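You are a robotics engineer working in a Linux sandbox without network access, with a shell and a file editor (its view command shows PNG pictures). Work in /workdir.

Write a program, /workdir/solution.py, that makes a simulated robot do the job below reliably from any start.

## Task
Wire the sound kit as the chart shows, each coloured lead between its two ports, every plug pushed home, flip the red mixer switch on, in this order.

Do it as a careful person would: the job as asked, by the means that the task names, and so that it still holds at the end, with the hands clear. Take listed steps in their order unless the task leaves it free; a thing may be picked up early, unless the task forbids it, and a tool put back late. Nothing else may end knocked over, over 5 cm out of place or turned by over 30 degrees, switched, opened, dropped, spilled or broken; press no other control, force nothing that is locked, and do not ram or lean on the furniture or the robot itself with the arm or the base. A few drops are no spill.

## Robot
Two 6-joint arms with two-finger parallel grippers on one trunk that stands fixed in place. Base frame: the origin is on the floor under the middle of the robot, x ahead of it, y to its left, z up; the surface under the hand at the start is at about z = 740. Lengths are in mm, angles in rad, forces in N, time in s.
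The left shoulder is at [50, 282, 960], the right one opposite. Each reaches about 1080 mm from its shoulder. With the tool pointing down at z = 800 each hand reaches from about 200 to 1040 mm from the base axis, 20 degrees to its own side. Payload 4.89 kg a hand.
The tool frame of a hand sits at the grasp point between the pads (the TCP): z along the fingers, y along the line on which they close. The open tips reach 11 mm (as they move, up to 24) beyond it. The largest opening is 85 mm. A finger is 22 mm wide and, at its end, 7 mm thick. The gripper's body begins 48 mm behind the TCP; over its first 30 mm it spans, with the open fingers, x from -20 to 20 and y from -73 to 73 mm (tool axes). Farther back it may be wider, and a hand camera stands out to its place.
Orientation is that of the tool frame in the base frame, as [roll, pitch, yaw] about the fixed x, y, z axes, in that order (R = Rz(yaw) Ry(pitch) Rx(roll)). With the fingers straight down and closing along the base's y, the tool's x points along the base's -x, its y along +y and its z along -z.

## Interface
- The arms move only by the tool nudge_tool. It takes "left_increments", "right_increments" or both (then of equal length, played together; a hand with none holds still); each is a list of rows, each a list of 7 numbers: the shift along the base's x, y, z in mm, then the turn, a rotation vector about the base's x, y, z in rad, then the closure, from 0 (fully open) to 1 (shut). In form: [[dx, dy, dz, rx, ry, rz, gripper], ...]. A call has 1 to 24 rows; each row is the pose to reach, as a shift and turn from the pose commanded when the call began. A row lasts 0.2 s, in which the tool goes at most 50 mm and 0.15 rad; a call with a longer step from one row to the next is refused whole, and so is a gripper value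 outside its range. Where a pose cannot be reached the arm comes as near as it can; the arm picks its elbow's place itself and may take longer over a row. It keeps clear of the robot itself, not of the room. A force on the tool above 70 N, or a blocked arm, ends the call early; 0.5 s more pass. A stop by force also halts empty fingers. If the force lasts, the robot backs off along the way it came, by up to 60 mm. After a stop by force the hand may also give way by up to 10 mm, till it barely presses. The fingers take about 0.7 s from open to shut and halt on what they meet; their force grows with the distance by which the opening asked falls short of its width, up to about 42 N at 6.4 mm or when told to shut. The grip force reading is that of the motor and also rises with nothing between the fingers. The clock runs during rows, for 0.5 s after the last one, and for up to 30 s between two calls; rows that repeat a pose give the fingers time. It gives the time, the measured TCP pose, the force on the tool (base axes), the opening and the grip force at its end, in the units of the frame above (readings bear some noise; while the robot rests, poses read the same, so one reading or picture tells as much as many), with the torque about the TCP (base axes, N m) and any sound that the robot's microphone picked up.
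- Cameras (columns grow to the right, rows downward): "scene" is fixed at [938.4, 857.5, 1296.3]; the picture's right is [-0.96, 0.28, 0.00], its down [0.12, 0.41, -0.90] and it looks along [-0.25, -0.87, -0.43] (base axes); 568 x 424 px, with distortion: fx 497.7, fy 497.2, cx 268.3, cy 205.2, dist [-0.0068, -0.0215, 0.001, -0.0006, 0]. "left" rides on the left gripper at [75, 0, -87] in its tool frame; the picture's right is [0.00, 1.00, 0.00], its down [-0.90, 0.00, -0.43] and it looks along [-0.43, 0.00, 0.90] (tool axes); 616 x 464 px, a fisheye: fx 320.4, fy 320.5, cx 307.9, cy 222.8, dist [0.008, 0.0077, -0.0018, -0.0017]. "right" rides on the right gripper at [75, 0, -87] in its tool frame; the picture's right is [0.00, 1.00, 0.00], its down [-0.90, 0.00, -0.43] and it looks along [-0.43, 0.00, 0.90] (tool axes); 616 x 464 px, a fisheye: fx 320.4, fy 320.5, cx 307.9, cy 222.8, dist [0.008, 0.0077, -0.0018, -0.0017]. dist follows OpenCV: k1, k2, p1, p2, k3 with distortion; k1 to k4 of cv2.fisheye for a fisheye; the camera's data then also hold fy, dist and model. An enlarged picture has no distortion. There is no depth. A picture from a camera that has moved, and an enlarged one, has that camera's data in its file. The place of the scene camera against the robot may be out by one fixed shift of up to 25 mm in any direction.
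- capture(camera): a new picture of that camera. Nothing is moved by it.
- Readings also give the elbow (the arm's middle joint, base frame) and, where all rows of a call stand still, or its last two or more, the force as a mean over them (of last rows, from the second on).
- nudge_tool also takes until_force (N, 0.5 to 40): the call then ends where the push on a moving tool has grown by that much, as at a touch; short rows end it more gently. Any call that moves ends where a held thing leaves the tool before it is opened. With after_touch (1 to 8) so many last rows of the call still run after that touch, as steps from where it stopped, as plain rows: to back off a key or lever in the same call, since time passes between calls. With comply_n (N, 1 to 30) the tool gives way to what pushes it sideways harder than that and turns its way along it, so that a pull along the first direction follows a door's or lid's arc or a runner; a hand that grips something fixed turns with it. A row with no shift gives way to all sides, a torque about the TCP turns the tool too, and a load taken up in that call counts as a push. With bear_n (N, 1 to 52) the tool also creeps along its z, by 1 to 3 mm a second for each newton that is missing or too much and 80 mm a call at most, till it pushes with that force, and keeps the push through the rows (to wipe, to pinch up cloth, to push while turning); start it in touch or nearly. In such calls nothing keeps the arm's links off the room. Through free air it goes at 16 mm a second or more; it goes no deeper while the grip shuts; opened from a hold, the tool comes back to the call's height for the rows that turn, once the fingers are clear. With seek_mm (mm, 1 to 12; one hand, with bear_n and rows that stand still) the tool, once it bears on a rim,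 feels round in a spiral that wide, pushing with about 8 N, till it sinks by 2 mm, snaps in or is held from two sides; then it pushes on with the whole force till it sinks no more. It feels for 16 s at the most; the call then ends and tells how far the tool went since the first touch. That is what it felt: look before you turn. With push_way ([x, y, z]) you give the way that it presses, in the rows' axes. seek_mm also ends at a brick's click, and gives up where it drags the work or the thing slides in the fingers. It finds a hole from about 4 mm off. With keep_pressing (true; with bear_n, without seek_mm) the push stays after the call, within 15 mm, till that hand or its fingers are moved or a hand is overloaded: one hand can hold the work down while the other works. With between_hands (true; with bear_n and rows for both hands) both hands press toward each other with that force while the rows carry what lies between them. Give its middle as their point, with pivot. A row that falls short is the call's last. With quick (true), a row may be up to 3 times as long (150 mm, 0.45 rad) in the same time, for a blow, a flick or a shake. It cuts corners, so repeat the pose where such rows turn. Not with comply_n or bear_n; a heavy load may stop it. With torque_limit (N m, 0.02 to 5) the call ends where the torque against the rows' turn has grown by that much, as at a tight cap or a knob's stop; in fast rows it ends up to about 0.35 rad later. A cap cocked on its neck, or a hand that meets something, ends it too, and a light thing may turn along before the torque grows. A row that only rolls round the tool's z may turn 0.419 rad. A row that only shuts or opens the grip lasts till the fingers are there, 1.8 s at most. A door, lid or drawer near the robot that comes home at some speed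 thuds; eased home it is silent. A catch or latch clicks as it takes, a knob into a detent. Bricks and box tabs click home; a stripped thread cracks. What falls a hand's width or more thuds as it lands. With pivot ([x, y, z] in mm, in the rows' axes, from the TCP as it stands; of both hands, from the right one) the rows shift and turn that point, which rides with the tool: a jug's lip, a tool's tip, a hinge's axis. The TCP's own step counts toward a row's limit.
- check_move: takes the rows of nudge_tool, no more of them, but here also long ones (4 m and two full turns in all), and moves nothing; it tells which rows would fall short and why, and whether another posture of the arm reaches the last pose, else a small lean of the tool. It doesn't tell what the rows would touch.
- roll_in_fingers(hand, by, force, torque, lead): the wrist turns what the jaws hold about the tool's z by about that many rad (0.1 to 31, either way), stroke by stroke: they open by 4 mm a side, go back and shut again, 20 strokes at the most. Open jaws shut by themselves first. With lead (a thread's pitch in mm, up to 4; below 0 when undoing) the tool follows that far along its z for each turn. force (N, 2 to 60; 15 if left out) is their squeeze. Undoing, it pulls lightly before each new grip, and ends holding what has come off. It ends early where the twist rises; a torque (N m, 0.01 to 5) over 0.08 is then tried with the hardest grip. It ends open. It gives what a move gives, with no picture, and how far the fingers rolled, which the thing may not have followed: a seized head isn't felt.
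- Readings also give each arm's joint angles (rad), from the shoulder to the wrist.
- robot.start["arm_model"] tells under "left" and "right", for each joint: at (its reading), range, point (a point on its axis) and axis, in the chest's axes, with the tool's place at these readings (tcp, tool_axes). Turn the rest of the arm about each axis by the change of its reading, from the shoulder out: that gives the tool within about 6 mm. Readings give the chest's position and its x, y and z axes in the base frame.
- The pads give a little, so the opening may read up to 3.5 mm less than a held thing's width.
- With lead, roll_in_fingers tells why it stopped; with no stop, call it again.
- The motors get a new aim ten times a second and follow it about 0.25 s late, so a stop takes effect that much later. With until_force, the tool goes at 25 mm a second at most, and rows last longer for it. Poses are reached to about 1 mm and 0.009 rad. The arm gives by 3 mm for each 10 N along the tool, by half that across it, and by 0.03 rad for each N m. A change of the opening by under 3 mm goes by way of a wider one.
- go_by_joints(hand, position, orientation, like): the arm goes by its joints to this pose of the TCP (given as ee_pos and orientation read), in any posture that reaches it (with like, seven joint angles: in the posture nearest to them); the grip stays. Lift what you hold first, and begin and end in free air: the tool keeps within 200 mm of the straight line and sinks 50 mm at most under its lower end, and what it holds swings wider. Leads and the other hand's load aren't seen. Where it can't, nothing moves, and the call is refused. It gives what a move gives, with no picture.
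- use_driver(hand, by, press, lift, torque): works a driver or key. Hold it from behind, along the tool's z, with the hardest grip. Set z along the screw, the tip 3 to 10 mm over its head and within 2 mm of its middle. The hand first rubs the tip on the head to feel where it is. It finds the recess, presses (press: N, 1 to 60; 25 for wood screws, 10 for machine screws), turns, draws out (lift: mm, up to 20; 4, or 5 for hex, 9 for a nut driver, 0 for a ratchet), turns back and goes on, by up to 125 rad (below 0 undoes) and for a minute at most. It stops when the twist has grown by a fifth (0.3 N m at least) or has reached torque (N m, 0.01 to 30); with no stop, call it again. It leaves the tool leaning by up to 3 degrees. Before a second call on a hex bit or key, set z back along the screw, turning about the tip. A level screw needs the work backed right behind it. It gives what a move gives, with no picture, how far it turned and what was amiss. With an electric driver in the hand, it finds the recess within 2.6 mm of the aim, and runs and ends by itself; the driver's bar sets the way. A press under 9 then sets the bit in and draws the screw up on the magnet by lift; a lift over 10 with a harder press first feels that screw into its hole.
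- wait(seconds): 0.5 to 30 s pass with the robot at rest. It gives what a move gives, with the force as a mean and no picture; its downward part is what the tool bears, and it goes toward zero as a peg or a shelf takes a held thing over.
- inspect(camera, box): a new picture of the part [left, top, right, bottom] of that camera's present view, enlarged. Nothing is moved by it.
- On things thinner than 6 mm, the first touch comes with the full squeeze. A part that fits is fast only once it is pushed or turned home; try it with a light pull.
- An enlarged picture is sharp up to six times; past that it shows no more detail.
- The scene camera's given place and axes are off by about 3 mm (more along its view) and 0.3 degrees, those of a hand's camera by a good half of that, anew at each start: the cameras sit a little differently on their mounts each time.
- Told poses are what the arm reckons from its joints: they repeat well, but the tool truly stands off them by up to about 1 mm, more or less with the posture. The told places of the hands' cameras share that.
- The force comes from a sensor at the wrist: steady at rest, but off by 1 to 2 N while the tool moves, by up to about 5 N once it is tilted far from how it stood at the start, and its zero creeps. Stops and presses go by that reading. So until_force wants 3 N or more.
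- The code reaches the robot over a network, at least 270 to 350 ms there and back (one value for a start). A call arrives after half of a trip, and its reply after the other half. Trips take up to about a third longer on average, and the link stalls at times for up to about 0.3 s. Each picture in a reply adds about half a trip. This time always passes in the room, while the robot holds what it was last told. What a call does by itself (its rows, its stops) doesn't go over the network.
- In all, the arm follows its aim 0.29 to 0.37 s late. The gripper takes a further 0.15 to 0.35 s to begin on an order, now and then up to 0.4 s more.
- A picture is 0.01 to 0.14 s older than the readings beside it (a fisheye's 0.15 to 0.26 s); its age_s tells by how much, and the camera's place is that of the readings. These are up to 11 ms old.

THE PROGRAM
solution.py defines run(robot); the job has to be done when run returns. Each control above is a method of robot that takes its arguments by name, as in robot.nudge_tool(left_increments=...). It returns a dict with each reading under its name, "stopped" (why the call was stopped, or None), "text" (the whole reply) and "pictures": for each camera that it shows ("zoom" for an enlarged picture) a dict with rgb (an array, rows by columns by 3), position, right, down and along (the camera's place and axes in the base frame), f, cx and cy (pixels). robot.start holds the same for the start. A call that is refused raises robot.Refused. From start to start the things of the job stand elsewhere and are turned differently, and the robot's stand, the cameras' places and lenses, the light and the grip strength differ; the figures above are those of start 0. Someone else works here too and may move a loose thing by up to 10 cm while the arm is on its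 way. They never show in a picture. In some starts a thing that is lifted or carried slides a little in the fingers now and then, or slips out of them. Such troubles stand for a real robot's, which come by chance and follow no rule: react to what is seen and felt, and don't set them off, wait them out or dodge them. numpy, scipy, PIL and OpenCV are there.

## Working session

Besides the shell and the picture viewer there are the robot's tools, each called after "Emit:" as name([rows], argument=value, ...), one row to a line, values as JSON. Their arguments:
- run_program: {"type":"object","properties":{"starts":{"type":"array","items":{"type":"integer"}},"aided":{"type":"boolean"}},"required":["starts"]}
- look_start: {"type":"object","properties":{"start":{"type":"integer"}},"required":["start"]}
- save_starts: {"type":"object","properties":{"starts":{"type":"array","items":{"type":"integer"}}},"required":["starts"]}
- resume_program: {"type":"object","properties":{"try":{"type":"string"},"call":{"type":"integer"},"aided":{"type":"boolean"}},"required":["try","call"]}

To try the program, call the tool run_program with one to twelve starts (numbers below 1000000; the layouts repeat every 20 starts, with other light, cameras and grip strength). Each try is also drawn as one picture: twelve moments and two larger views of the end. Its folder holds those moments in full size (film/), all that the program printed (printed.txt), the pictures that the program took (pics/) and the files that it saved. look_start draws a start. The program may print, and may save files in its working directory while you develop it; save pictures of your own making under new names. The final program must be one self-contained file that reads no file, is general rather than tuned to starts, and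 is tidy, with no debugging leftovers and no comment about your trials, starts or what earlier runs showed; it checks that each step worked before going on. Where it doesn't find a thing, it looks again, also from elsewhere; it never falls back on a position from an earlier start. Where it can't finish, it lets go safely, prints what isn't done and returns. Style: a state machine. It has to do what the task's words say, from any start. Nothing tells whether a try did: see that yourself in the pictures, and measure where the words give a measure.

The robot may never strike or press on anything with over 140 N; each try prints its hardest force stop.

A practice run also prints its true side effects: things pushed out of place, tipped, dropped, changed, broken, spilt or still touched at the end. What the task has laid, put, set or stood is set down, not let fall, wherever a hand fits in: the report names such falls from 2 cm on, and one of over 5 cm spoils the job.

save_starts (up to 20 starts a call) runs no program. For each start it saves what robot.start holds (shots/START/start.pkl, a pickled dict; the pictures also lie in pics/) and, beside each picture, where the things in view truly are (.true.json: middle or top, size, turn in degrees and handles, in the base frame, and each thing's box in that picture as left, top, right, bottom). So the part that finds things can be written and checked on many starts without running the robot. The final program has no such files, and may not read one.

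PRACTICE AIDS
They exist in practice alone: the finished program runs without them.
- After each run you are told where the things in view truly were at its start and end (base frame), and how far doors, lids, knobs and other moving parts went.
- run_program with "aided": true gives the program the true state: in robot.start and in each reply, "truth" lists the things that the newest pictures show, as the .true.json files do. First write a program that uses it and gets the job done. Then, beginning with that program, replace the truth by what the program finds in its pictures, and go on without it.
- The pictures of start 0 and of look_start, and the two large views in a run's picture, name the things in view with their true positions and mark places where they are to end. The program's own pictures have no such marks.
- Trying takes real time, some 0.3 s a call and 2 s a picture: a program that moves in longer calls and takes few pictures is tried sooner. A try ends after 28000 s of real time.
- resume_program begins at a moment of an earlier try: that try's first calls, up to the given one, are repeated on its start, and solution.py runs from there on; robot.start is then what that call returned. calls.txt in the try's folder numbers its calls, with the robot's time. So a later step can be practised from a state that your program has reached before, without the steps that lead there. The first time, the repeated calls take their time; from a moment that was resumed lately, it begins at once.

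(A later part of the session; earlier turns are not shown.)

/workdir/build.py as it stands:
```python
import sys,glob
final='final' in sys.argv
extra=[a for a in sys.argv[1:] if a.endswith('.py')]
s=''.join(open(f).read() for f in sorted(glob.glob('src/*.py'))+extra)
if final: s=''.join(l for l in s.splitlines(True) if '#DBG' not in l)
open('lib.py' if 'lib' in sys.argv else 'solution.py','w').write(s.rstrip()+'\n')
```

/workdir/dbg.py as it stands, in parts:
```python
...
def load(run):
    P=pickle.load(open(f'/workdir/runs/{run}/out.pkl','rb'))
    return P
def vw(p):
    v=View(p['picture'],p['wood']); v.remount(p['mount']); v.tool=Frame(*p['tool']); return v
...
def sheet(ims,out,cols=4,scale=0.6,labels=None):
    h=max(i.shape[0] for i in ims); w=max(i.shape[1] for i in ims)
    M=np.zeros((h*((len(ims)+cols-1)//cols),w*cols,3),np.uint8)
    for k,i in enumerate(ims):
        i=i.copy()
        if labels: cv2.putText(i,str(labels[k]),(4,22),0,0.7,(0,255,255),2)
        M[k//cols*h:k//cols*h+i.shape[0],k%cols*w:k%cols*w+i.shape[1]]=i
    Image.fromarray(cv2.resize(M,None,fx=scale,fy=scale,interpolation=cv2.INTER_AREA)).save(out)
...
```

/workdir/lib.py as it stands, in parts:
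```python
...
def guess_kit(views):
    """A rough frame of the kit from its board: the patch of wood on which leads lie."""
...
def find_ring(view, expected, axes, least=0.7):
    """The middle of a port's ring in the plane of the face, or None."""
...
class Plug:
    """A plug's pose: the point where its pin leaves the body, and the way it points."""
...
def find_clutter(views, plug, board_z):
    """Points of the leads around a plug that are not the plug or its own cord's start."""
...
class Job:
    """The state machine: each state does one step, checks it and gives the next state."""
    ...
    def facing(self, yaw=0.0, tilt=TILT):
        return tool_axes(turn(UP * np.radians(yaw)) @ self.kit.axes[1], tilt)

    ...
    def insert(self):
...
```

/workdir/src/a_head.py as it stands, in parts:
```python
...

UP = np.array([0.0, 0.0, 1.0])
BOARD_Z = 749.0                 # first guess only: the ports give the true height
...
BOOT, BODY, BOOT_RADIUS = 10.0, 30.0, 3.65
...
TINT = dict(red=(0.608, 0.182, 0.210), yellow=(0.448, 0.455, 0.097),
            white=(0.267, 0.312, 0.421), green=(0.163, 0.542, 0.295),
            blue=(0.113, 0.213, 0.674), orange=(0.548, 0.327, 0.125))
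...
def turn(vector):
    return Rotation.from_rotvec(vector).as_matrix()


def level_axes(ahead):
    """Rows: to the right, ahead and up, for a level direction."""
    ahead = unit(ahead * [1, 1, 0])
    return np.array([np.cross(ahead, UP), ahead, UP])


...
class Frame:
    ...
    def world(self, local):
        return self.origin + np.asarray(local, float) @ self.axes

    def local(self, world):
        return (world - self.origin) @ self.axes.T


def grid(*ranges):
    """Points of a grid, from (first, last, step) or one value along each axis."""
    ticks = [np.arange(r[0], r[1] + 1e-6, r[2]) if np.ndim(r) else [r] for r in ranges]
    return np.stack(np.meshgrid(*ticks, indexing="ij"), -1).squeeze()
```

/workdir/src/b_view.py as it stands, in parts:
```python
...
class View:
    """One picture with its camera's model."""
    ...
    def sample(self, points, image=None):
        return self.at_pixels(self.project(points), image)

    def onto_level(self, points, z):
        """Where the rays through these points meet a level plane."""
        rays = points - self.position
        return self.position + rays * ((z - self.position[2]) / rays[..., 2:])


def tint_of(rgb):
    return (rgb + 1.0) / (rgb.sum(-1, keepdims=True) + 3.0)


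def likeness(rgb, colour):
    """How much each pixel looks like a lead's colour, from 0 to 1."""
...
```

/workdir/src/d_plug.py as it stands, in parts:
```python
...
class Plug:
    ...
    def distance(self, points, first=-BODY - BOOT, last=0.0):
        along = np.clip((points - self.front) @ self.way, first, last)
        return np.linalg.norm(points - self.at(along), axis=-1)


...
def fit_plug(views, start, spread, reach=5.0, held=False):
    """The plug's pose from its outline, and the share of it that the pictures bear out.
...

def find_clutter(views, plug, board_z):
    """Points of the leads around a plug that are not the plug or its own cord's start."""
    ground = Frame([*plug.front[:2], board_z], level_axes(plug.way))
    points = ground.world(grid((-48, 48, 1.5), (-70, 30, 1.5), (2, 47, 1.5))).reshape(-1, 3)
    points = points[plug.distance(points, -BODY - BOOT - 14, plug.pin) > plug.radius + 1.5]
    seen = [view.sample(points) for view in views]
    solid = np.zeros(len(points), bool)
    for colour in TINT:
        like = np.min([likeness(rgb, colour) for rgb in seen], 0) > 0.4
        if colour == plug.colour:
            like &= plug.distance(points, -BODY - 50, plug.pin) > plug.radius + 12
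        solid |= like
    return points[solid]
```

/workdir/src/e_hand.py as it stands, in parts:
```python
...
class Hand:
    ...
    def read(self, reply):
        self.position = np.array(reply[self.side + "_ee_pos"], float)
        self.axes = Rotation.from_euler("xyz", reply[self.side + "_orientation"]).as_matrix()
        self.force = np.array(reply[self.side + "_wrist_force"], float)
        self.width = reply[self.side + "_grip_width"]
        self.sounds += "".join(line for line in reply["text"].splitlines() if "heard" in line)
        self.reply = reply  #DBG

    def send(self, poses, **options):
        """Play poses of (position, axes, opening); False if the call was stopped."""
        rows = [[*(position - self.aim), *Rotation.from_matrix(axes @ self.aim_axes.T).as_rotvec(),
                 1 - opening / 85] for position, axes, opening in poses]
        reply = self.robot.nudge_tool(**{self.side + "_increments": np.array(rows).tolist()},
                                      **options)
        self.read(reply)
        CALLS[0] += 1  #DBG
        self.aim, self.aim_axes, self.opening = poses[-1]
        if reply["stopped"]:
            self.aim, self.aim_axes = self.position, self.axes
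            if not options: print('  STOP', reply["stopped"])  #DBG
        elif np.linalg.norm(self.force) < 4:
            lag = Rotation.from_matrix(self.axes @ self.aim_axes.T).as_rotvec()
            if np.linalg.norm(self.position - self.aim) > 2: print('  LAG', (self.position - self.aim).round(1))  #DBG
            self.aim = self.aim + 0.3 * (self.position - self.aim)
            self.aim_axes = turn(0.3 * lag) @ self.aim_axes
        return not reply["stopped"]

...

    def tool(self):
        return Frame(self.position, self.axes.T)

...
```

View /workdir/tmp/m.png

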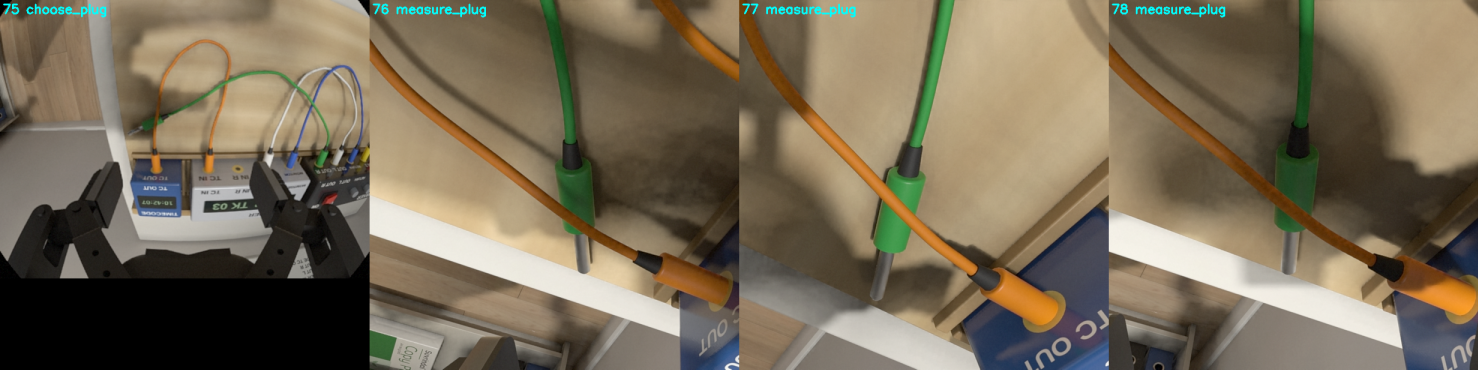

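```bash
cd /workdir && python3 dbg.py 011_start3 4 0.6 79 80 81 72 && cp tmp/m.png tmp/m1.png && cat > tmp/t11.py <<'E'
import sys; sys.path.insert(0,'.')
from dbg import *
import time
def cmap(plug,pts,bz):
    g=Frame([*plug.front[:2],bz],level_axes(plug.way)); l=g.local(pts)
    im=np.zeros((340,260,3),np.uint8)+40
    cv2.rectangle(im,(130-14,120),(130+14,180),(90,90,90),-1)
    for x,y,z in l[np.argsort(l[:,2])]:
        c=cv2.applyColorMap(np.uint8([[z*5]]),cv2.COLORMAP_JET)[0,0][::-1]
        cv2.circle(im,(int(130+2*x),int(120-2*y)),1,tuple(int(a) for a in c),-1)
    return im
ims=[];lab=[]
for run in sys.argv[1:]:
    P=load(run); n=0
    for i,p in enumerate(P):
        if p.get('what')=='lying' and n<12:
            n+=1
            plug=Plug(*p['plug']); bz=p['kit'][0][2]; t=time.time()
            pts=find_clutter([vw(P[j]) for j in (i-2,i-1,i)],plug,bz)
            ims.append(cmap(plug,pts,bz)); lab.append(f'{i} {plug.colour[:3]} {len(pts)}')
print(time.time()-t)
sheet(ims,'tmp/m.png',12,0.5,lab)
E
python3 tmp/t11.py 011_start{1,2,3,4,5,6}
```

```text
Still running in the background as job /tmp/bash_jobs.1000/c2d7a1684876 (pid 2924).
```

View /workdir/tmp/m1.png

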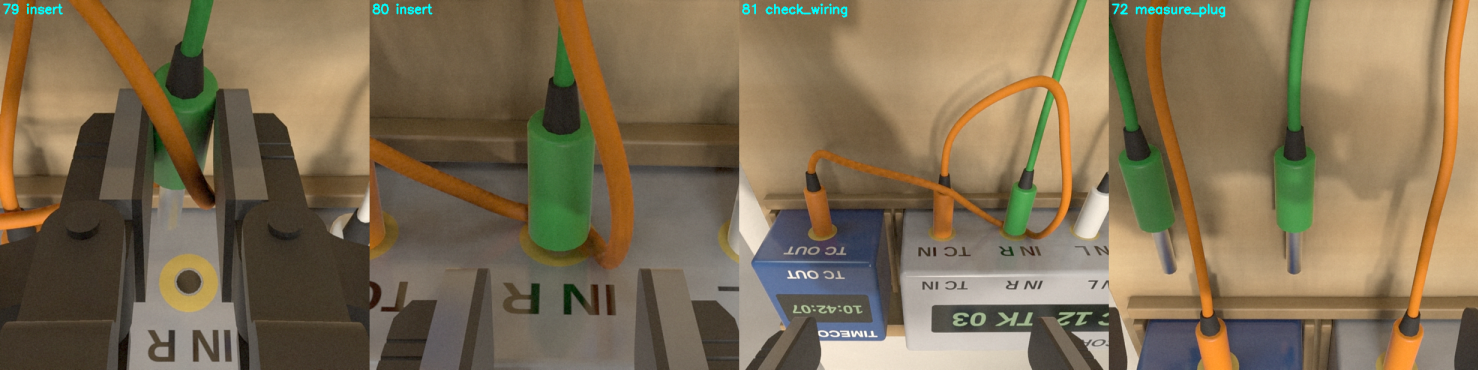

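View /workdir/tmp/m.png

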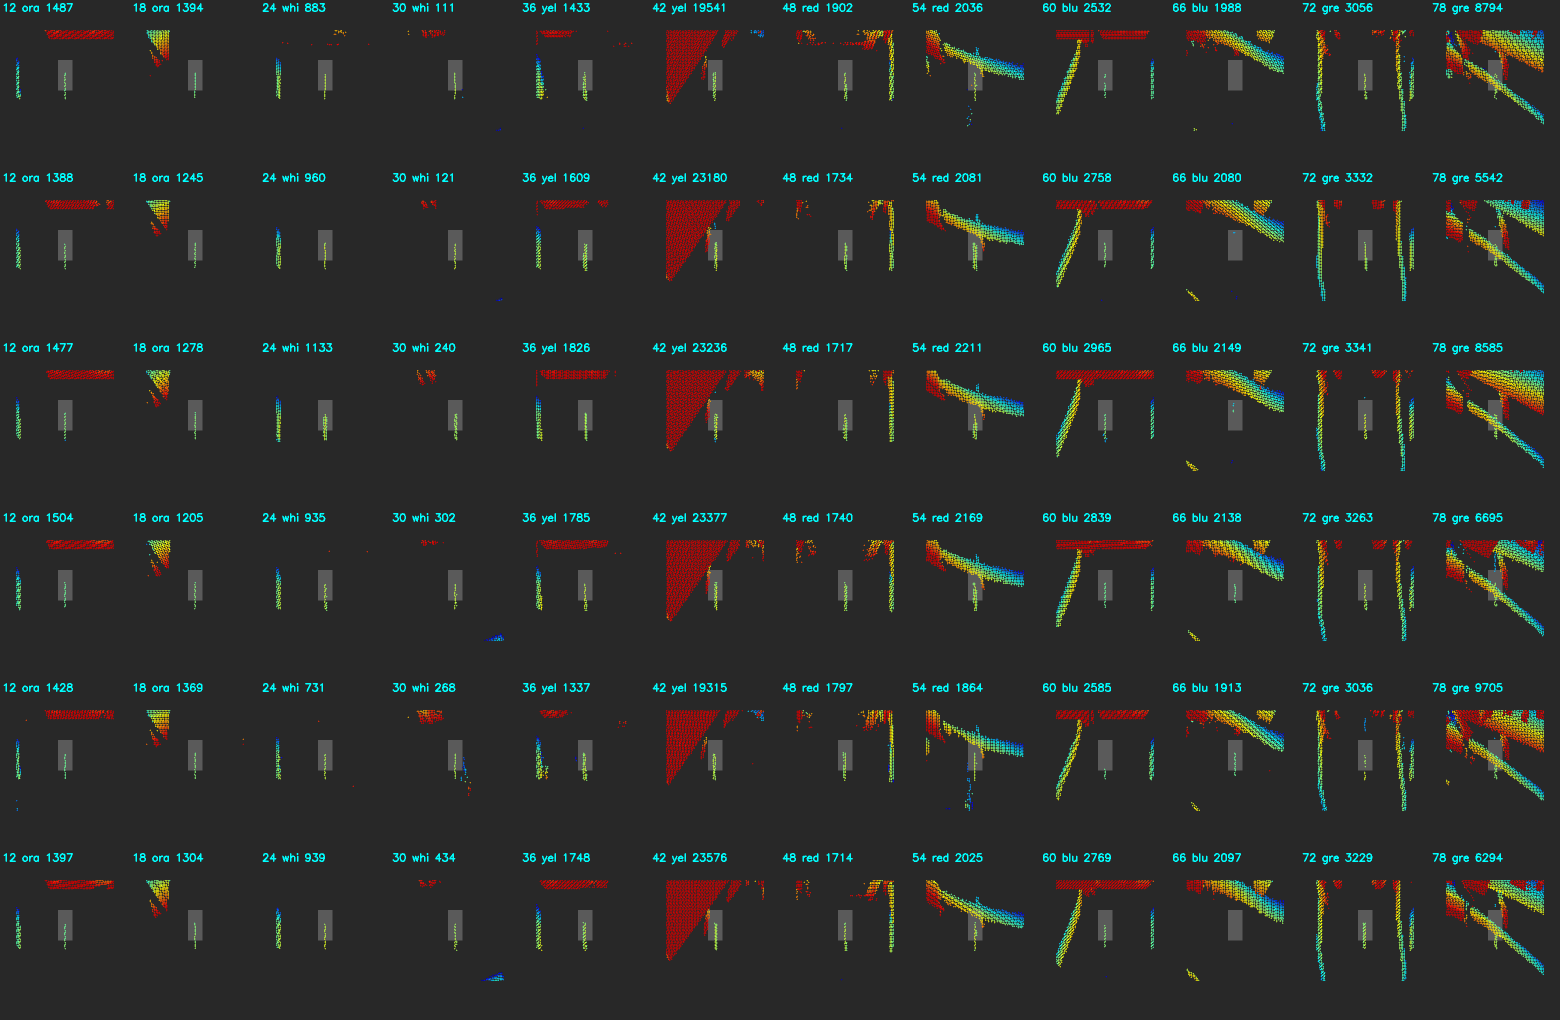

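```bash
cd /workdir; J=/tmp/bash_jobs.1000/c2d7a1684876; cat $J/rc $J/stdout $J/stderr 2>/dev/null; ps aux --sort=-%cpu | head -4 | cut -c1-200; free -m | head -2; ls -la tmp/m.png tmp/m1.png
```

```text
0
13.65127158164978
USER       PID %CPU %MEM    VSZ   RSS TTY      STAT START   TIME COMMAND
root         1  0.3  0.3  65124 13020 ?        S<Ll 07:23   0:29 /process_api --firecracker-init --addr 0.0.0.0:2024 --max-ws-buffer-size 32768 --block-local-connections --log-vsock-port 5002 --contro
root       676  0.3  0.0      0     0 ?        I    07:23   0:29 [kdamond.0]
               total        used        free      shared  buff/cache   available
Mem:            3984         295        3758          13         111        3689
-rw-r--r-- 1 agent agent 253424 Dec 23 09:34 tmp/m.png
-rw-r--r-- 1 agent agent 734866 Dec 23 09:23 tmp/m1.png
```

View /workdir/tmp/m.png

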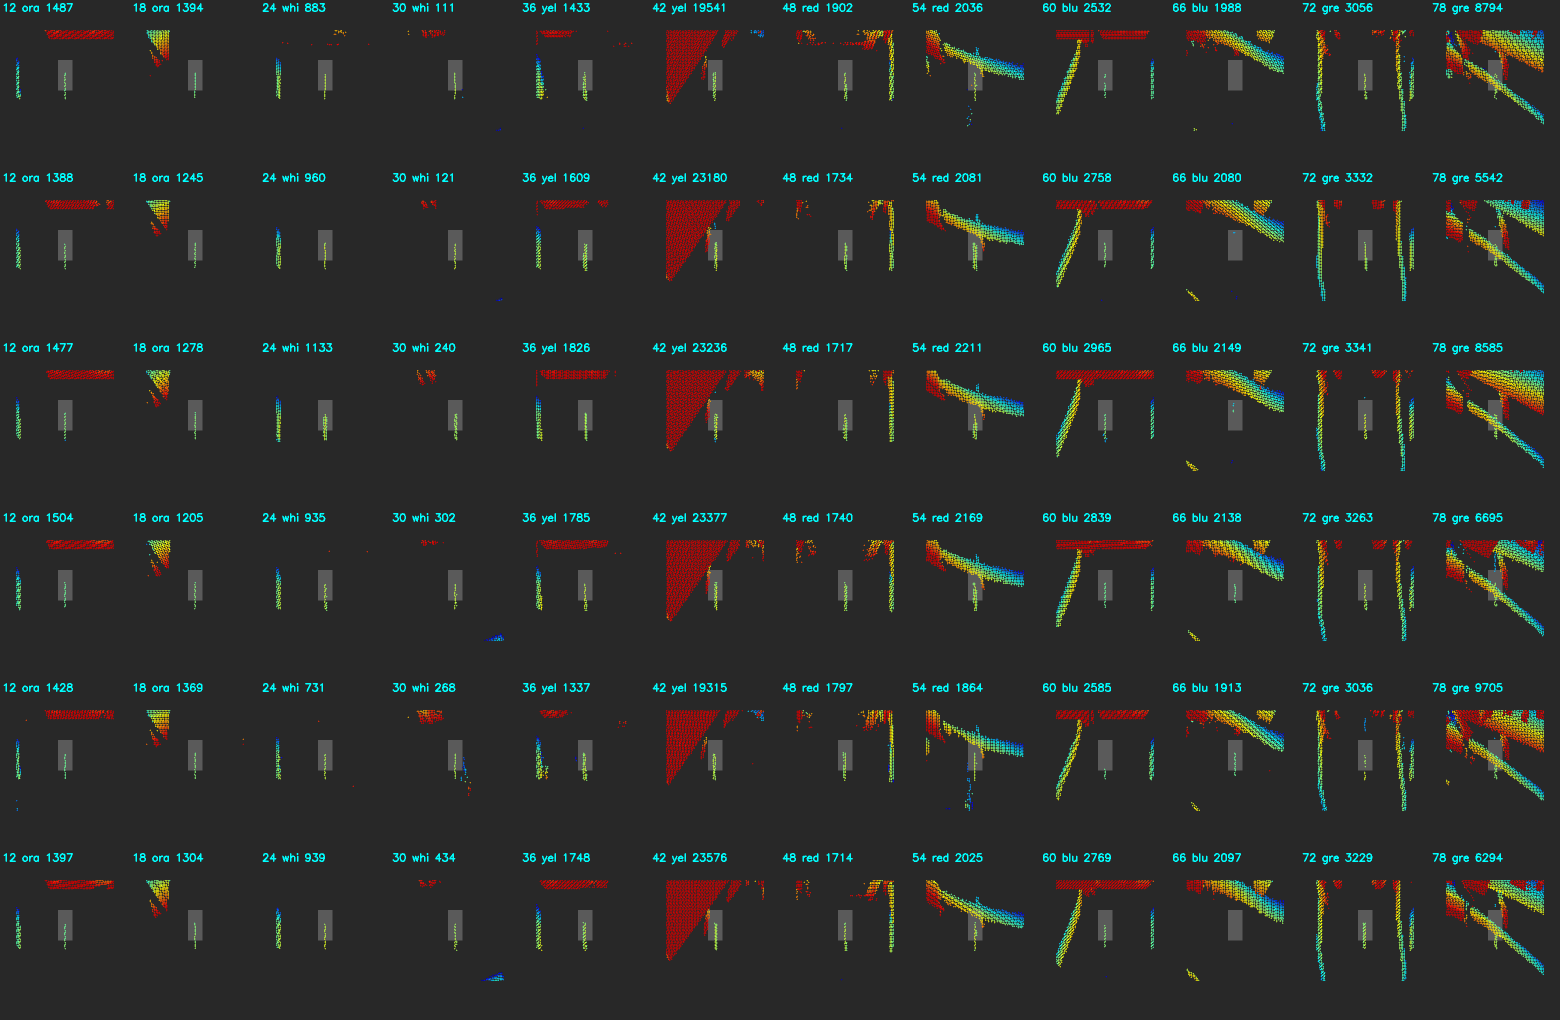

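```bash
cd /workdir && grep -l check_move runs/*/solution.py | head; for f in $(grep -l check_move runs/*/solution.py | head -2); do grep -n "check_move" -A3 $f | head -12; head -c 900 $(dirname $f)/printed.txt; done; python3 - <<'E'
import sys; sys.path.insert(0,'/workdir')
from dbg import *
import cProfile,pstats
P=load('011_start1'); i=78; p=P[i]
vs=[vw(P[j]) for j in (i-2,i-1,i)]
cProfile.run("find_clutter(vs,Plug(*p['plug']),749)",'/tmp/pr'); pstats.Stats('/tmp/pr').sort_stats('tottime').print_stats(5)
E
```

```text
Wed Dec 23 09:38:20 2026    /tmp/pr

         1632 function calls in 0.388 seconds

   Ordered by: internal time
   List reduced from 101 to 5 due to restriction <5>

   ncalls  tottime  percall  cumtime  percall filename:lineno(function)
       97    0.137    0.001    0.137    0.001 {method 'reduce' of 'numpy.ufunc' objects}
       18    0.135    0.007    0.308    0.017 /workdir/lib.py:139(likeness)
        3    0.022    0.007    0.026    0.009 /workdir/lib.py:103(pixels_of)
       18    0.018    0.001    0.060    0.003 /workdir/lib.py:135(tint_of)
```

```bash
cd /workdir && sed -i '/#DBG/s/\bprint(/log(/' src/*.py && python3 - <<'E'
s=open('src/a_head.py').read()
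s=s.replace('''UP = np.array''','''def log(*a): print(*a, file=open('log.txt', 'a')) if __name__ != 'lib' else print(*a)  #DBG
np.set_printoptions(suppress=True, linewidth=200)  #DBG
UP = np.array''',1)
open('src/a_head.py','w').write(s)

s=open('src/d_plug.py').read()
a=s.index('def find_clutter')
s=s[:a]+'''def pale_ground(view, distance):
    """Where the picture shows broad white or grey, against which a white lead is lost."""
    small = cv2.resize(view.rgb, None, fx=0.25, fy=0.25, interpolation=cv2.INTER_AREA)
    tint = tint_of(small)
    size = int(18 * view.focal[0] / distance / 4) | 1
    disc = cv2.getStructuringElement(cv2.MORPH_ELLIPSE, (size, size))
    pale = cv2.morphologyEx((tint[..., 2] - tint[..., 0] > 0.04).astype(np.float32),
                            cv2.MORPH_OPEN, disc)
    return cv2.resize(cv2.dilate(pale, np.ones((5, 5))), view.rgb.shape[1::-1])


def find_clutter(views, plug, board_z):
    """Points around a plug where all views, the first from above, show another lead."""
    local = grid((-56, 56, 2), (-110, 44, 2), (3, 41, 2)).reshape(-1, 3)
    points = Frame([*plug.front[:2], board_z], level_axes(plug.way)).world(local)
    seen = [view.sample(points) for view in views]
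    solid = np.zeros(len(points), bool)
    for colour in TINT:
        like = [likeness(rgb, colour) for rgb in seen]
        if colour == "white":
            pale = [view.sample(points, pale_ground(view, np.linalg.norm(view.position - plug.front)))
                    for view in views]
            like = [like[0] - pale[0], *np.maximum(like[1:], pale[1:])]
        shown = np.min(like, 0) > 0.4
        if colour == plug.colour:
            shown &= (abs(local[:, 0]) > plug.radius + 6) & (local[:, 1] > -BODY - BOOT)
        solid |= shown
    return points[solid & (plug.distance(points, -BODY - BOOT, plug.pin) > plug.radius + 2)]


def gap_to_face(view, kit, port, colour):
    """How far the plug in a port stands off the face, and that plug; None if it isn't seen."""
    ring = find_ring(view, port, kit.axes, 0.3)
    face = port if ring is None else view.onto_level(ring, port[2])
    fits = []
    for out in (0, 7, 14, 21):
        start = Plug(colour, face - out * kit.axes[1], kit.axes[1])
        fits.append(fit_plug([view], start, [1, 3, 0.2, 0.02, 0.01], 4))
        if fits[-1][1] > 0.6:
            break
    plug, share = max(fits, key=lambda fit: fit[1])
    gap = (face - plug.front) @ kit.axes[1]
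    log(f'  gap #{view.index} {colour} {gap:.1f} share {share:.2f} ring', None if ring is None else (kit.axes @ (face - port)).round(1))  #DBG
    return (gap, plug) if share > 0.35 else None


'''
open('src/d_plug.py','w').write(s)

s=open('src/e_hand.py').read()
s=s.replace('''            self.aim = self.aim + 0.3 * (self.position - self.aim)
            self.aim_axes = turn(0.3 * lag) @ self.aim_axes
''','''            part = 1.0 if np.linalg.norm(self.position - self.aim) > 5 else 0.3
            self.aim = self.aim + part * (self.position - self.aim)
            self.aim_axes = turn(part * lag) @ self.aim_axes
''')
s=s.replace('''    def tool(self):''','''    def can_reach(self, point, axes):
        reply = self.robot.check_move(**{self.side + "_increments": self.rows([(point, axes, self.opening)])})
        log('  check_move', {k: v for k, v in reply.items() if k != 'pictures'})  #DBG
        return True

    def tool(self):''')
s=s.replace('''    def send(self, poses, **options):
        """Play poses of (position, axes, opening); False if the call was stopped."""
        rows = [[*(position - self.aim), *Rotation.from_matrix(axes @ self.aim_axes.T).as_rotvec(),
                 1 - opening / 85] for position, axes, opening in poses]
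        reply = self.robot.nudge_tool(**{self.side + "_increments": np.array(rows).tolist()},
                                      **options)
''','''    def rows(self, poses):
        """The argument that stands for poses of (position, axes, opening) in a call."""
        rows = [[*(position - self.aim), *Rotation.from_matrix(axes @ self.aim_axes.T).as_rotvec(),
                 1 - opening / 85] for position, axes, opening in poses]
        return {self.side + "_increments": np.array(rows).tolist()}

    def send(self, poses, **options):
        """Play poses; False if the call was stopped."""
        reply = self.robot.nudge_tool(**self.rows(poses), **options)
''').replace('''**{self.side + "_increments": self.rows([(point, axes, self.opening)])})''','''**self.rows([(point, axes, self.opening)]))''')
open('src/e_hand.py','w').write(s)
E
cat > tmp/x2.py <<'E'
def run(robot):
    J=Job(robot); h=J.hand
    J.kit=guess_kit([View(p) for p in robot.start['pictures'].values()])
    for u,n,z,yaw,tilt in [(300,-80,28,0,20),(0,-80,28,-100,20),(0,-26,52,0,-20),(-300,-26,52,0,20)]:
        h.can_reach(J.kit.world([u,n,z]),J.facing(yaw,tilt))
    for u in (-20,100,300,600):
        for yaw in (-150,-110,-75,-35,0,35,75,110,150):
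            t=robot.check_move(**h.rows([(J.kit.world([u,-80,28]),J.facing(yaw,20),85)]))['text']
            log(u,yaw,t[:110].replace('\n',' '))
E
python3 build.py tmp/x2.py
```

```text
(no output)
```

Emit:
run_program(starts=[3], aided=true)

```text
start 3: the program ran to its end; ended at 13 s after 40 calls; force stops 0; side effects: none; picture: runs/012_start3/film.png
truly, at the start (base frame, mm): red lead middle [722.0, 254.0, 752.0]; red plug middle [817.0, 186.0, 756.0], turned -138.0 degrees; red plug middle [778.0, 151.0, 756.0], turned -138.0 degrees; yellow lead middle [889.0, 402.0, 752.0]; yellow plug middle [984.0, 335.0, 756.0], turned -138.0 degrees; yellow plug middle [946.0, 300.0, 756.0], turned -138.0 degrees; blue lead middle [555.0, 105.0, 752.0]; blue plug middle [645.0, 43.0, 755.0], turned -138.0 degrees; blue plug middle [606.0, 8.0, 755.0], turned -138.0 degrees; white lead middle [806.0, 328.0, 752.0]; white plug middle [901.0, 260.0, 756.0], turned -138.0 degrees; white plug middle [862.0, 226.0, 756.0], turned -138.0 degrees; green lead middle [472.0, 30.0, 752.0]; green plug middle [566.0, -38.0, 756.0], turned -138.0 degrees; green plug middle [528.0, -72.0, 756.0], turned -138.0 degrees; orange lead middle [639.0, 179.0, 752.0]
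truly, at the end (base frame, mm): red lead middle [722.0, 254.0, 752.0]; red plug middle [817.0, 186.0, 756.0], turned -138.0 degrees; red plug middle [778.0, 151.0, 756.0], turned -138.0 degrees; yellow lead middle [889.0, 402.0, 752.0]; yellow plug middle [984.0, 335.0, 756.0], turned -138.0 degrees; yellow plug middle [946.0, 300.0, 756.0], turned -138.0 degrees; blue lead middle [555.0, 105.0, 752.0]; blue plug middle [645.0, 43.0, 755.0], turned -138.0 degrees; blue plug middle [606.0, 8.0, 755.0], turned -138.0 degrees; white lead middle [806.0, 328.0, 752.0]; white plug middle [901.0, 260.0, 756.0], turned -138.0 degrees; white plug middle [862.0, 226.0, 756.0], turned -138.0 degrees; green lead middle [472.0, 30.0, 752.0]; green plug middle [566.0, -38.0, 756.0], turned -138.0 degrees; green plug middle [528.0, -72.0, 756.0], turned -138.0 degrees; orange lead middle [639.0, 179.0, 752.0]
```

```bash
cd /workdir && cut -c1-700 runs/012_start3/log.txt
```

```text
  check_move {'stopped': None, 'text': 'every row is in reach', 'every row is in reach': '', 'truth': [{'name': 'red lead', 'centre': [722.0, 254.0, 752.0], 'corners': [[756.0, 176.0, 756.0], [795.0, 210.0, 756.0], [704.0, 313.0, 751.0], [666.0, 283.0, 751.0]], 'top_z': 756.0}, {'name': 'red plug', 'centre': [817.0, 186.0, 756.0], 'size': [14.0, 14.0, 70.0], 'yaw': -138.0, 'tilt': 90, 'foot_top_z': [749.0, 763.0]}, {'name': 'red plug', 'centre': [778.0, 151.0, 756.0], 'size': [14.0, 14.0, 70.0], 'yaw': -138.0, 'tilt': 90, 'foot_top_z': [749.0, 763.0]}, {'name': 'yellow lead', 'centre': [889.0, 402.0, 752.0], 'corners': [[924.0, 325.0, 756.0], [962.0, 359.0, 756.0], [872.0, 464.0, 751.0], [83
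  check_move {'stopped': None, 'text': 'left hand would fall short: row 1 (row 1: joint 3 at its end (1 is at the shoulder); short by 68.0 mm and 0.332 rad; no clear posture reaches the last pose from here; it does with the tool turned by [-0.105, -0.506, 0.122] rad about the base axes)', 'left hand would fall short': 'row 1 (row 1: joint 3 at its end (1 is at the shoulder); short by 68.0 mm and 0.332 rad; no clear posture reaches the last pose from here; it does with the tool turned by [-0.105, -0.506, 0.122] rad about the base axes)', 'truth': [{'name': 'red lead', 'centre': [722.0, 254.0, 752.0], 'corners': [[756.0, 176.0, 756.0], [795.0, 210.0, 756.0], [704.0, 313.0, 751.0], [666.0, 283.
  check_move {'stopped': None, 'text': 'left hand would fall short: row 1 (row 1: joint 3 at its end (1 is at the shoulder); short by 125.0 mm and 0.192 rad; no clear posture reaches the last pose from here)', 'left hand would fall short': 'row 1 (row 1: joint 3 at its end (1 is at the shoulder); short by 125.0 mm and 0.192 rad; no clear posture reaches the last pose from here)', 'truth': [{'name': 'red lead', 'centre': [722.0, 254.0, 752.0], 'corners': [[756.0, 176.0, 756.0], [795.0, 210.0, 756.0], [704.0, 313.0, 751.0], [666.0, 283.0, 751.0]], 'top_z': 756.0}, {'name': 'red plug', 'centre': [817.0, 186.0, 756.0], 'size': [14.0, 14.0, 70.0], 'yaw': -138.0, 'tilt': 90, 'foot_top_z': [749.0, 
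  check_move {'stopped': None, 'text': 'left hand would fall short: row 1 (row 1: joint 3 at its end (1 is at the shoulder); short by 251.0 mm and 0.297 rad; no clear posture reaches the last pose from here)', 'left hand would fall short': 'row 1 (row 1: joint 3 at its end (1 is at the shoulder); short by 251.0 mm and 0.297 rad; no clear posture reaches the last pose from here)', 'truth': [{'name': 'red lead', 'centre': [722.0, 254.0, 752.0], 'corners': [[756.0, 176.0, 756.0], [795.0, 210.0, 756.0], [704.0, 313.0, 751.0], [666.0, 283.0, 751.0]], 'top_z': 756.0}, {'name': 'red plug', 'centre': [817.0, 186.0, 756.0], 'size': [14.0, 14.0, 70.0], 'yaw': -138.0, 'tilt': 90, 'foot_top_z': [749.0, 
-20 -150 left hand would fall short: row 1 (row 1: joint 3 at its end (1 is at the shoulder); short by 106.0 mm and 0.5
-20 -110 left hand would fall short: row 1 (row 1: joint 3 at its end (1 is at the shoulder); short by 96.0 mm and 0.48
-20 -75 left hand would fall short: row 1 (row 1: joint 3 at its end (1 is at the shoulder); short by 49.0 mm and 0.19
-20 -35 every row is in reach
-20 0 every row is in reach
-20 35 every row is in reach
-20 75 every row is in reach
-20 110 every row is in reach
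-20 150 left hand would fall short: row 1 (row 1: joint 3 at its end (1 is at the shoulder); short by 29.0 mm and 0.08
100 -150 left hand would fall short: row 1 (row 1: joint 3 at its end (1 is at the shoulder); short by 10.0 mm and 0.05
100 -110 every row is in reach
100 -75 every row is in reach
100 -35 every row is in reach
100 0 every row is in reach
100 35 every row is in reach
100 75 every row is in reach
100 110 every row is in reach
100 150 every row is in reach
300 -150 every row is in reach
300 -110 every row is in reach
300 -75 every row is in reach
300 -35 every row is in reach
300 0 every row is in reach
300 35 every row is in reach
300 75 every row is in reach
300 110 every row is in reach
300 150 every row is in reach
600 -150 left hand would fall short: row 1 (row 1: the arm would meet the other arm; short by 101.0 mm and 0.489 rad; a
600 -110 every row is in reach
600 -75 every row is in reach
600 -35 every row is in reach
600 0 every row is in reach
600 35 every row is in reach
600 75 every row is in reach
600 110 every row is in reach
600 150 left hand would fall short: row 1 (row 1: the arm would meet the other arm; short by 179.0 mm and 0.559 rad; a
```

```bash
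cd /workdir && cat build.py && cat src/a_head.py src/b_view.py
```

```text
import sys,glob
final='final' in sys.argv
extra=[a for a in sys.argv[1:] if a.endswith('.py')]
s=''.join(open(f).read() for f in sorted(glob.glob('src/*.py'))+extra)
if final: s=''.join(l for l in s.splitlines(True) if '#DBG' not in l)
open('lib.py' if 'lib' in sys.argv else 'solution.py','w').write(s.rstrip()+'\n')
"""Wire the sound kit as its chart shows, then rock the red mixer switch on.

The left hand does the work and its camera does the looking. Lengths are in mm.
The kit's frame has its origin on the board under the first port, with u along
the row of ports, n into the devices and z up.
"""
import collections
import itertools
import pickle  #DBG

import cv2
import numpy as np
from scipy import ndimage, optimize
from scipy.spatial.transform import Rotation

def log(*a): print(*a, file=open('log.txt', 'a')) if __name__ != 'lib' else print(*a)  #DBG
np.set_printoptions(suppress=True, linewidth=200)  #DBG
UP = np.array([0.0, 0.0, 1.0])
BOARD_Z = 749.0                 # first guess only: the ports give the true height

# The kit: radio, mixer, recorder and timecode box, with their ports from left to right.
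PORT_U = np.array([0, 50, 120, 162, 210, 258, 300, 366, 412, 458, 504, 582], float)
PORT_DEVICE = np.array([0, 0, 1, 1, 1, 1, 1, 2, 2, 2, 2, 3])
PORT_HEIGHT = 32.0
RING_RADIUS = 9.2

# A plug is a black boot, a coloured body and a metal pin.
BOOT, BODY, BOOT_RADIUS = 10.0, 30.0, 3.65
RADIUS = dict(red=7.0, yellow=7.0, white=7.0, green=7.0, blue=6.0, orange=6.0)
PIN = dict(red=30.0, yellow=30.0, white=30.0, green=30.0, blue=14.0, orange=14.0)

# Shares of red, green and blue, on the scale where the board's wood is grey.
WOOD = np.array([0.41, 0.346, 0.244])
TINT = dict(red=(0.608, 0.182, 0.210), yellow=(0.448, 0.455, 0.097),
            white=(0.267, 0.312, 0.421), green=(0.163, 0.542, 0.295),
            blue=(0.113, 0.213, 0.674), orange=(0.548, 0.327, 0.125))
# How far a tint has to be from white, and from wood, to count as that colour.
LEAST_TINT = dict(red=(0.1, 0.1), yellow=(0.22, 0.15), green=(0.1, 0.08), blue=(0.1, 0.21),
                  orange=(0.22, 0.15))


def unit(v):
    return v / np.linalg.norm(v, axis=-1, keepdims=True)


def ramp(values, zero, one):
    return np.clip((values - zero) / (one - zero), 0, 1)


def turn(vector):
    return Rotation.from_rotvec(vector).as_matrix()


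def level_axes(ahead):
    """Rows: to the right, ahead and up, for a level direction."""
    ahead = unit(ahead * [1, 1, 0])
    return np.array([np.cross(ahead, UP), ahead, UP])


def tool_axes(ahead, tilt):
    """Fingers down and leaning ahead by tilt degrees, with the camera behind them."""
    right, ahead, _ = level_axes(ahead)
    return turn(right * np.radians(tilt)) @ np.array([-ahead, -right, -UP]).T


class Frame:
    def __init__(self, origin, axes):
        self.origin, self.axes = np.array(origin, float), axes

    def world(self, local):
        return self.origin + np.asarray(local, float) @ self.axes

    def local(self, world):
        return (world - self.origin) @ self.axes.T


def grid(*ranges):
    """Points of a grid, from (first, last, step) or one value along each axis."""
    ticks = [np.arange(r[0], r[1] + 1e-6, r[2]) if np.ndim(r) else [r] for r in ranges]
    return np.stack(np.meshgrid(*ticks, indexing="ij"), -1).squeeze()


# ---------------------------------------------------------------- pictures

class View:
    """One picture with its camera's model."""

    def __init__(self, picture, wood=WOOD):
        self.rgb = np.asarray(picture["rgb"], np.float32) / (3 * wood).astype(np.float32)
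        self.position = np.array(picture["position"], float)
        axes = np.array([picture["right"], picture["down"], picture["along"]], float)
        left, _, right = np.linalg.svd(axes)
        self.axes = left @ right
        self.focal = np.array([picture["f"], picture.get("fy", picture["f"])])
        self.centre = np.array([picture["cx"], picture["cy"]])
        self.fisheye = picture.get("model") == "fisheye"
        self.dist = np.array(picture.get("dist", np.zeros(4)), float)
        self.tool = None

    def remount(self, shift_and_turn):
        """Correct the camera's place by a shift and a turn in its own axes."""
        self.position = self.position + shift_and_turn[:3] @ self.axes
        self.axes = turn(shift_and_turn[3:]).T @ self.axes

    def pixels_of(self, seen):
        """Pixels of points that are given in the camera's axes."""
        side = np.hypot(seen[..., 0], seen[..., 1]) + 1e-9
        if self.fisheye:
            angle = np.arctan2(side, seen[..., 2])
            off = angle * np.polyval([*self.dist[3::-1], 1], angle ** 2)
        else:
            off = side / np.maximum(seen[..., 2], 1e-3)
            off = off * np.polyval([*self.dist[1::-1], 1], np.minimum(off, 1) ** 2)
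        return seen[..., :2] * (off / side)[..., None] * self.focal + self.centre

    def project(self, points):
        return self.pixels_of((points - self.position) @ self.axes.T)

    def at_pixels(self, pixels, image=None):
        """The picture, or a map of its size, at these pixels; zero outside."""
        image = self.rgb if image is None else image
        flat = np.clip(pixels, -9, 9999).reshape(-1, 2).astype(np.float32)
        padded = np.resize(flat, (len(flat) // 1000 + 1, 1000, 2))
        values = cv2.remap(image, padded, None, cv2.INTER_LINEAR)
        values = values.reshape(-1, *image.shape[2:])[:len(flat)]
        return values.reshape(*pixels.shape[:-1], *image.shape[2:])

    def sample(self, points, image=None):
        return self.at_pixels(self.project(points), image)

    def onto_level(self, points, z):
        """Where the rays through these points meet a level plane."""
        rays = points - self.position
        return self.position + rays * ((z - self.position[2]) / rays[..., 2:])


def tint_of(rgb):
    return (rgb + 1.0) / (rgb.sum(-1, keepdims=True) + 3.0)


def likeness(rgb, colour):
    """How much each pixel looks like a lead's colour, from 0 to 1."""
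    tint, pure = tint_of(rgb), np.array(TINT[colour], np.float32)
    white, wood = np.array(TINT["white"], np.float32), np.full(3, 1 / 3, np.float32)
    if colour == "white":
        along = (tint - wood) @ (white - wood) / np.sum((white - wood) ** 2)
        off = np.linalg.norm(tint - white, axis=-1)
        return ramp(along, 0.3, 0.7) * ramp(off, 0.11, 0.07) * ramp(rgb.mean(-1), 18, 30)
    # Sheen moves a colour toward the white of the lamps or toward the board's wood.
    best = 0
    for pale, least in zip((white, wood), LEAST_TINT[colour]):
        hue = unit(pure - pale)
        along = (tint - pale) @ hue
        off = np.linalg.norm(tint - pale - along[..., None] * hue, axis=-1)
        best = np.maximum(best, ramp(along, least - 0.03, least + 0.03)
                          * ramp(off - 0.17 * along, 0.037, 0.007))
    return best


def yellowness(rgb):
    """High on the ports' rings, low on all the devices' faces."""
    return rgb @ np.array([0.68, 0.58, -0.87], np.float32) / np.sqrt(rgb.mean(-1) + 20)
```

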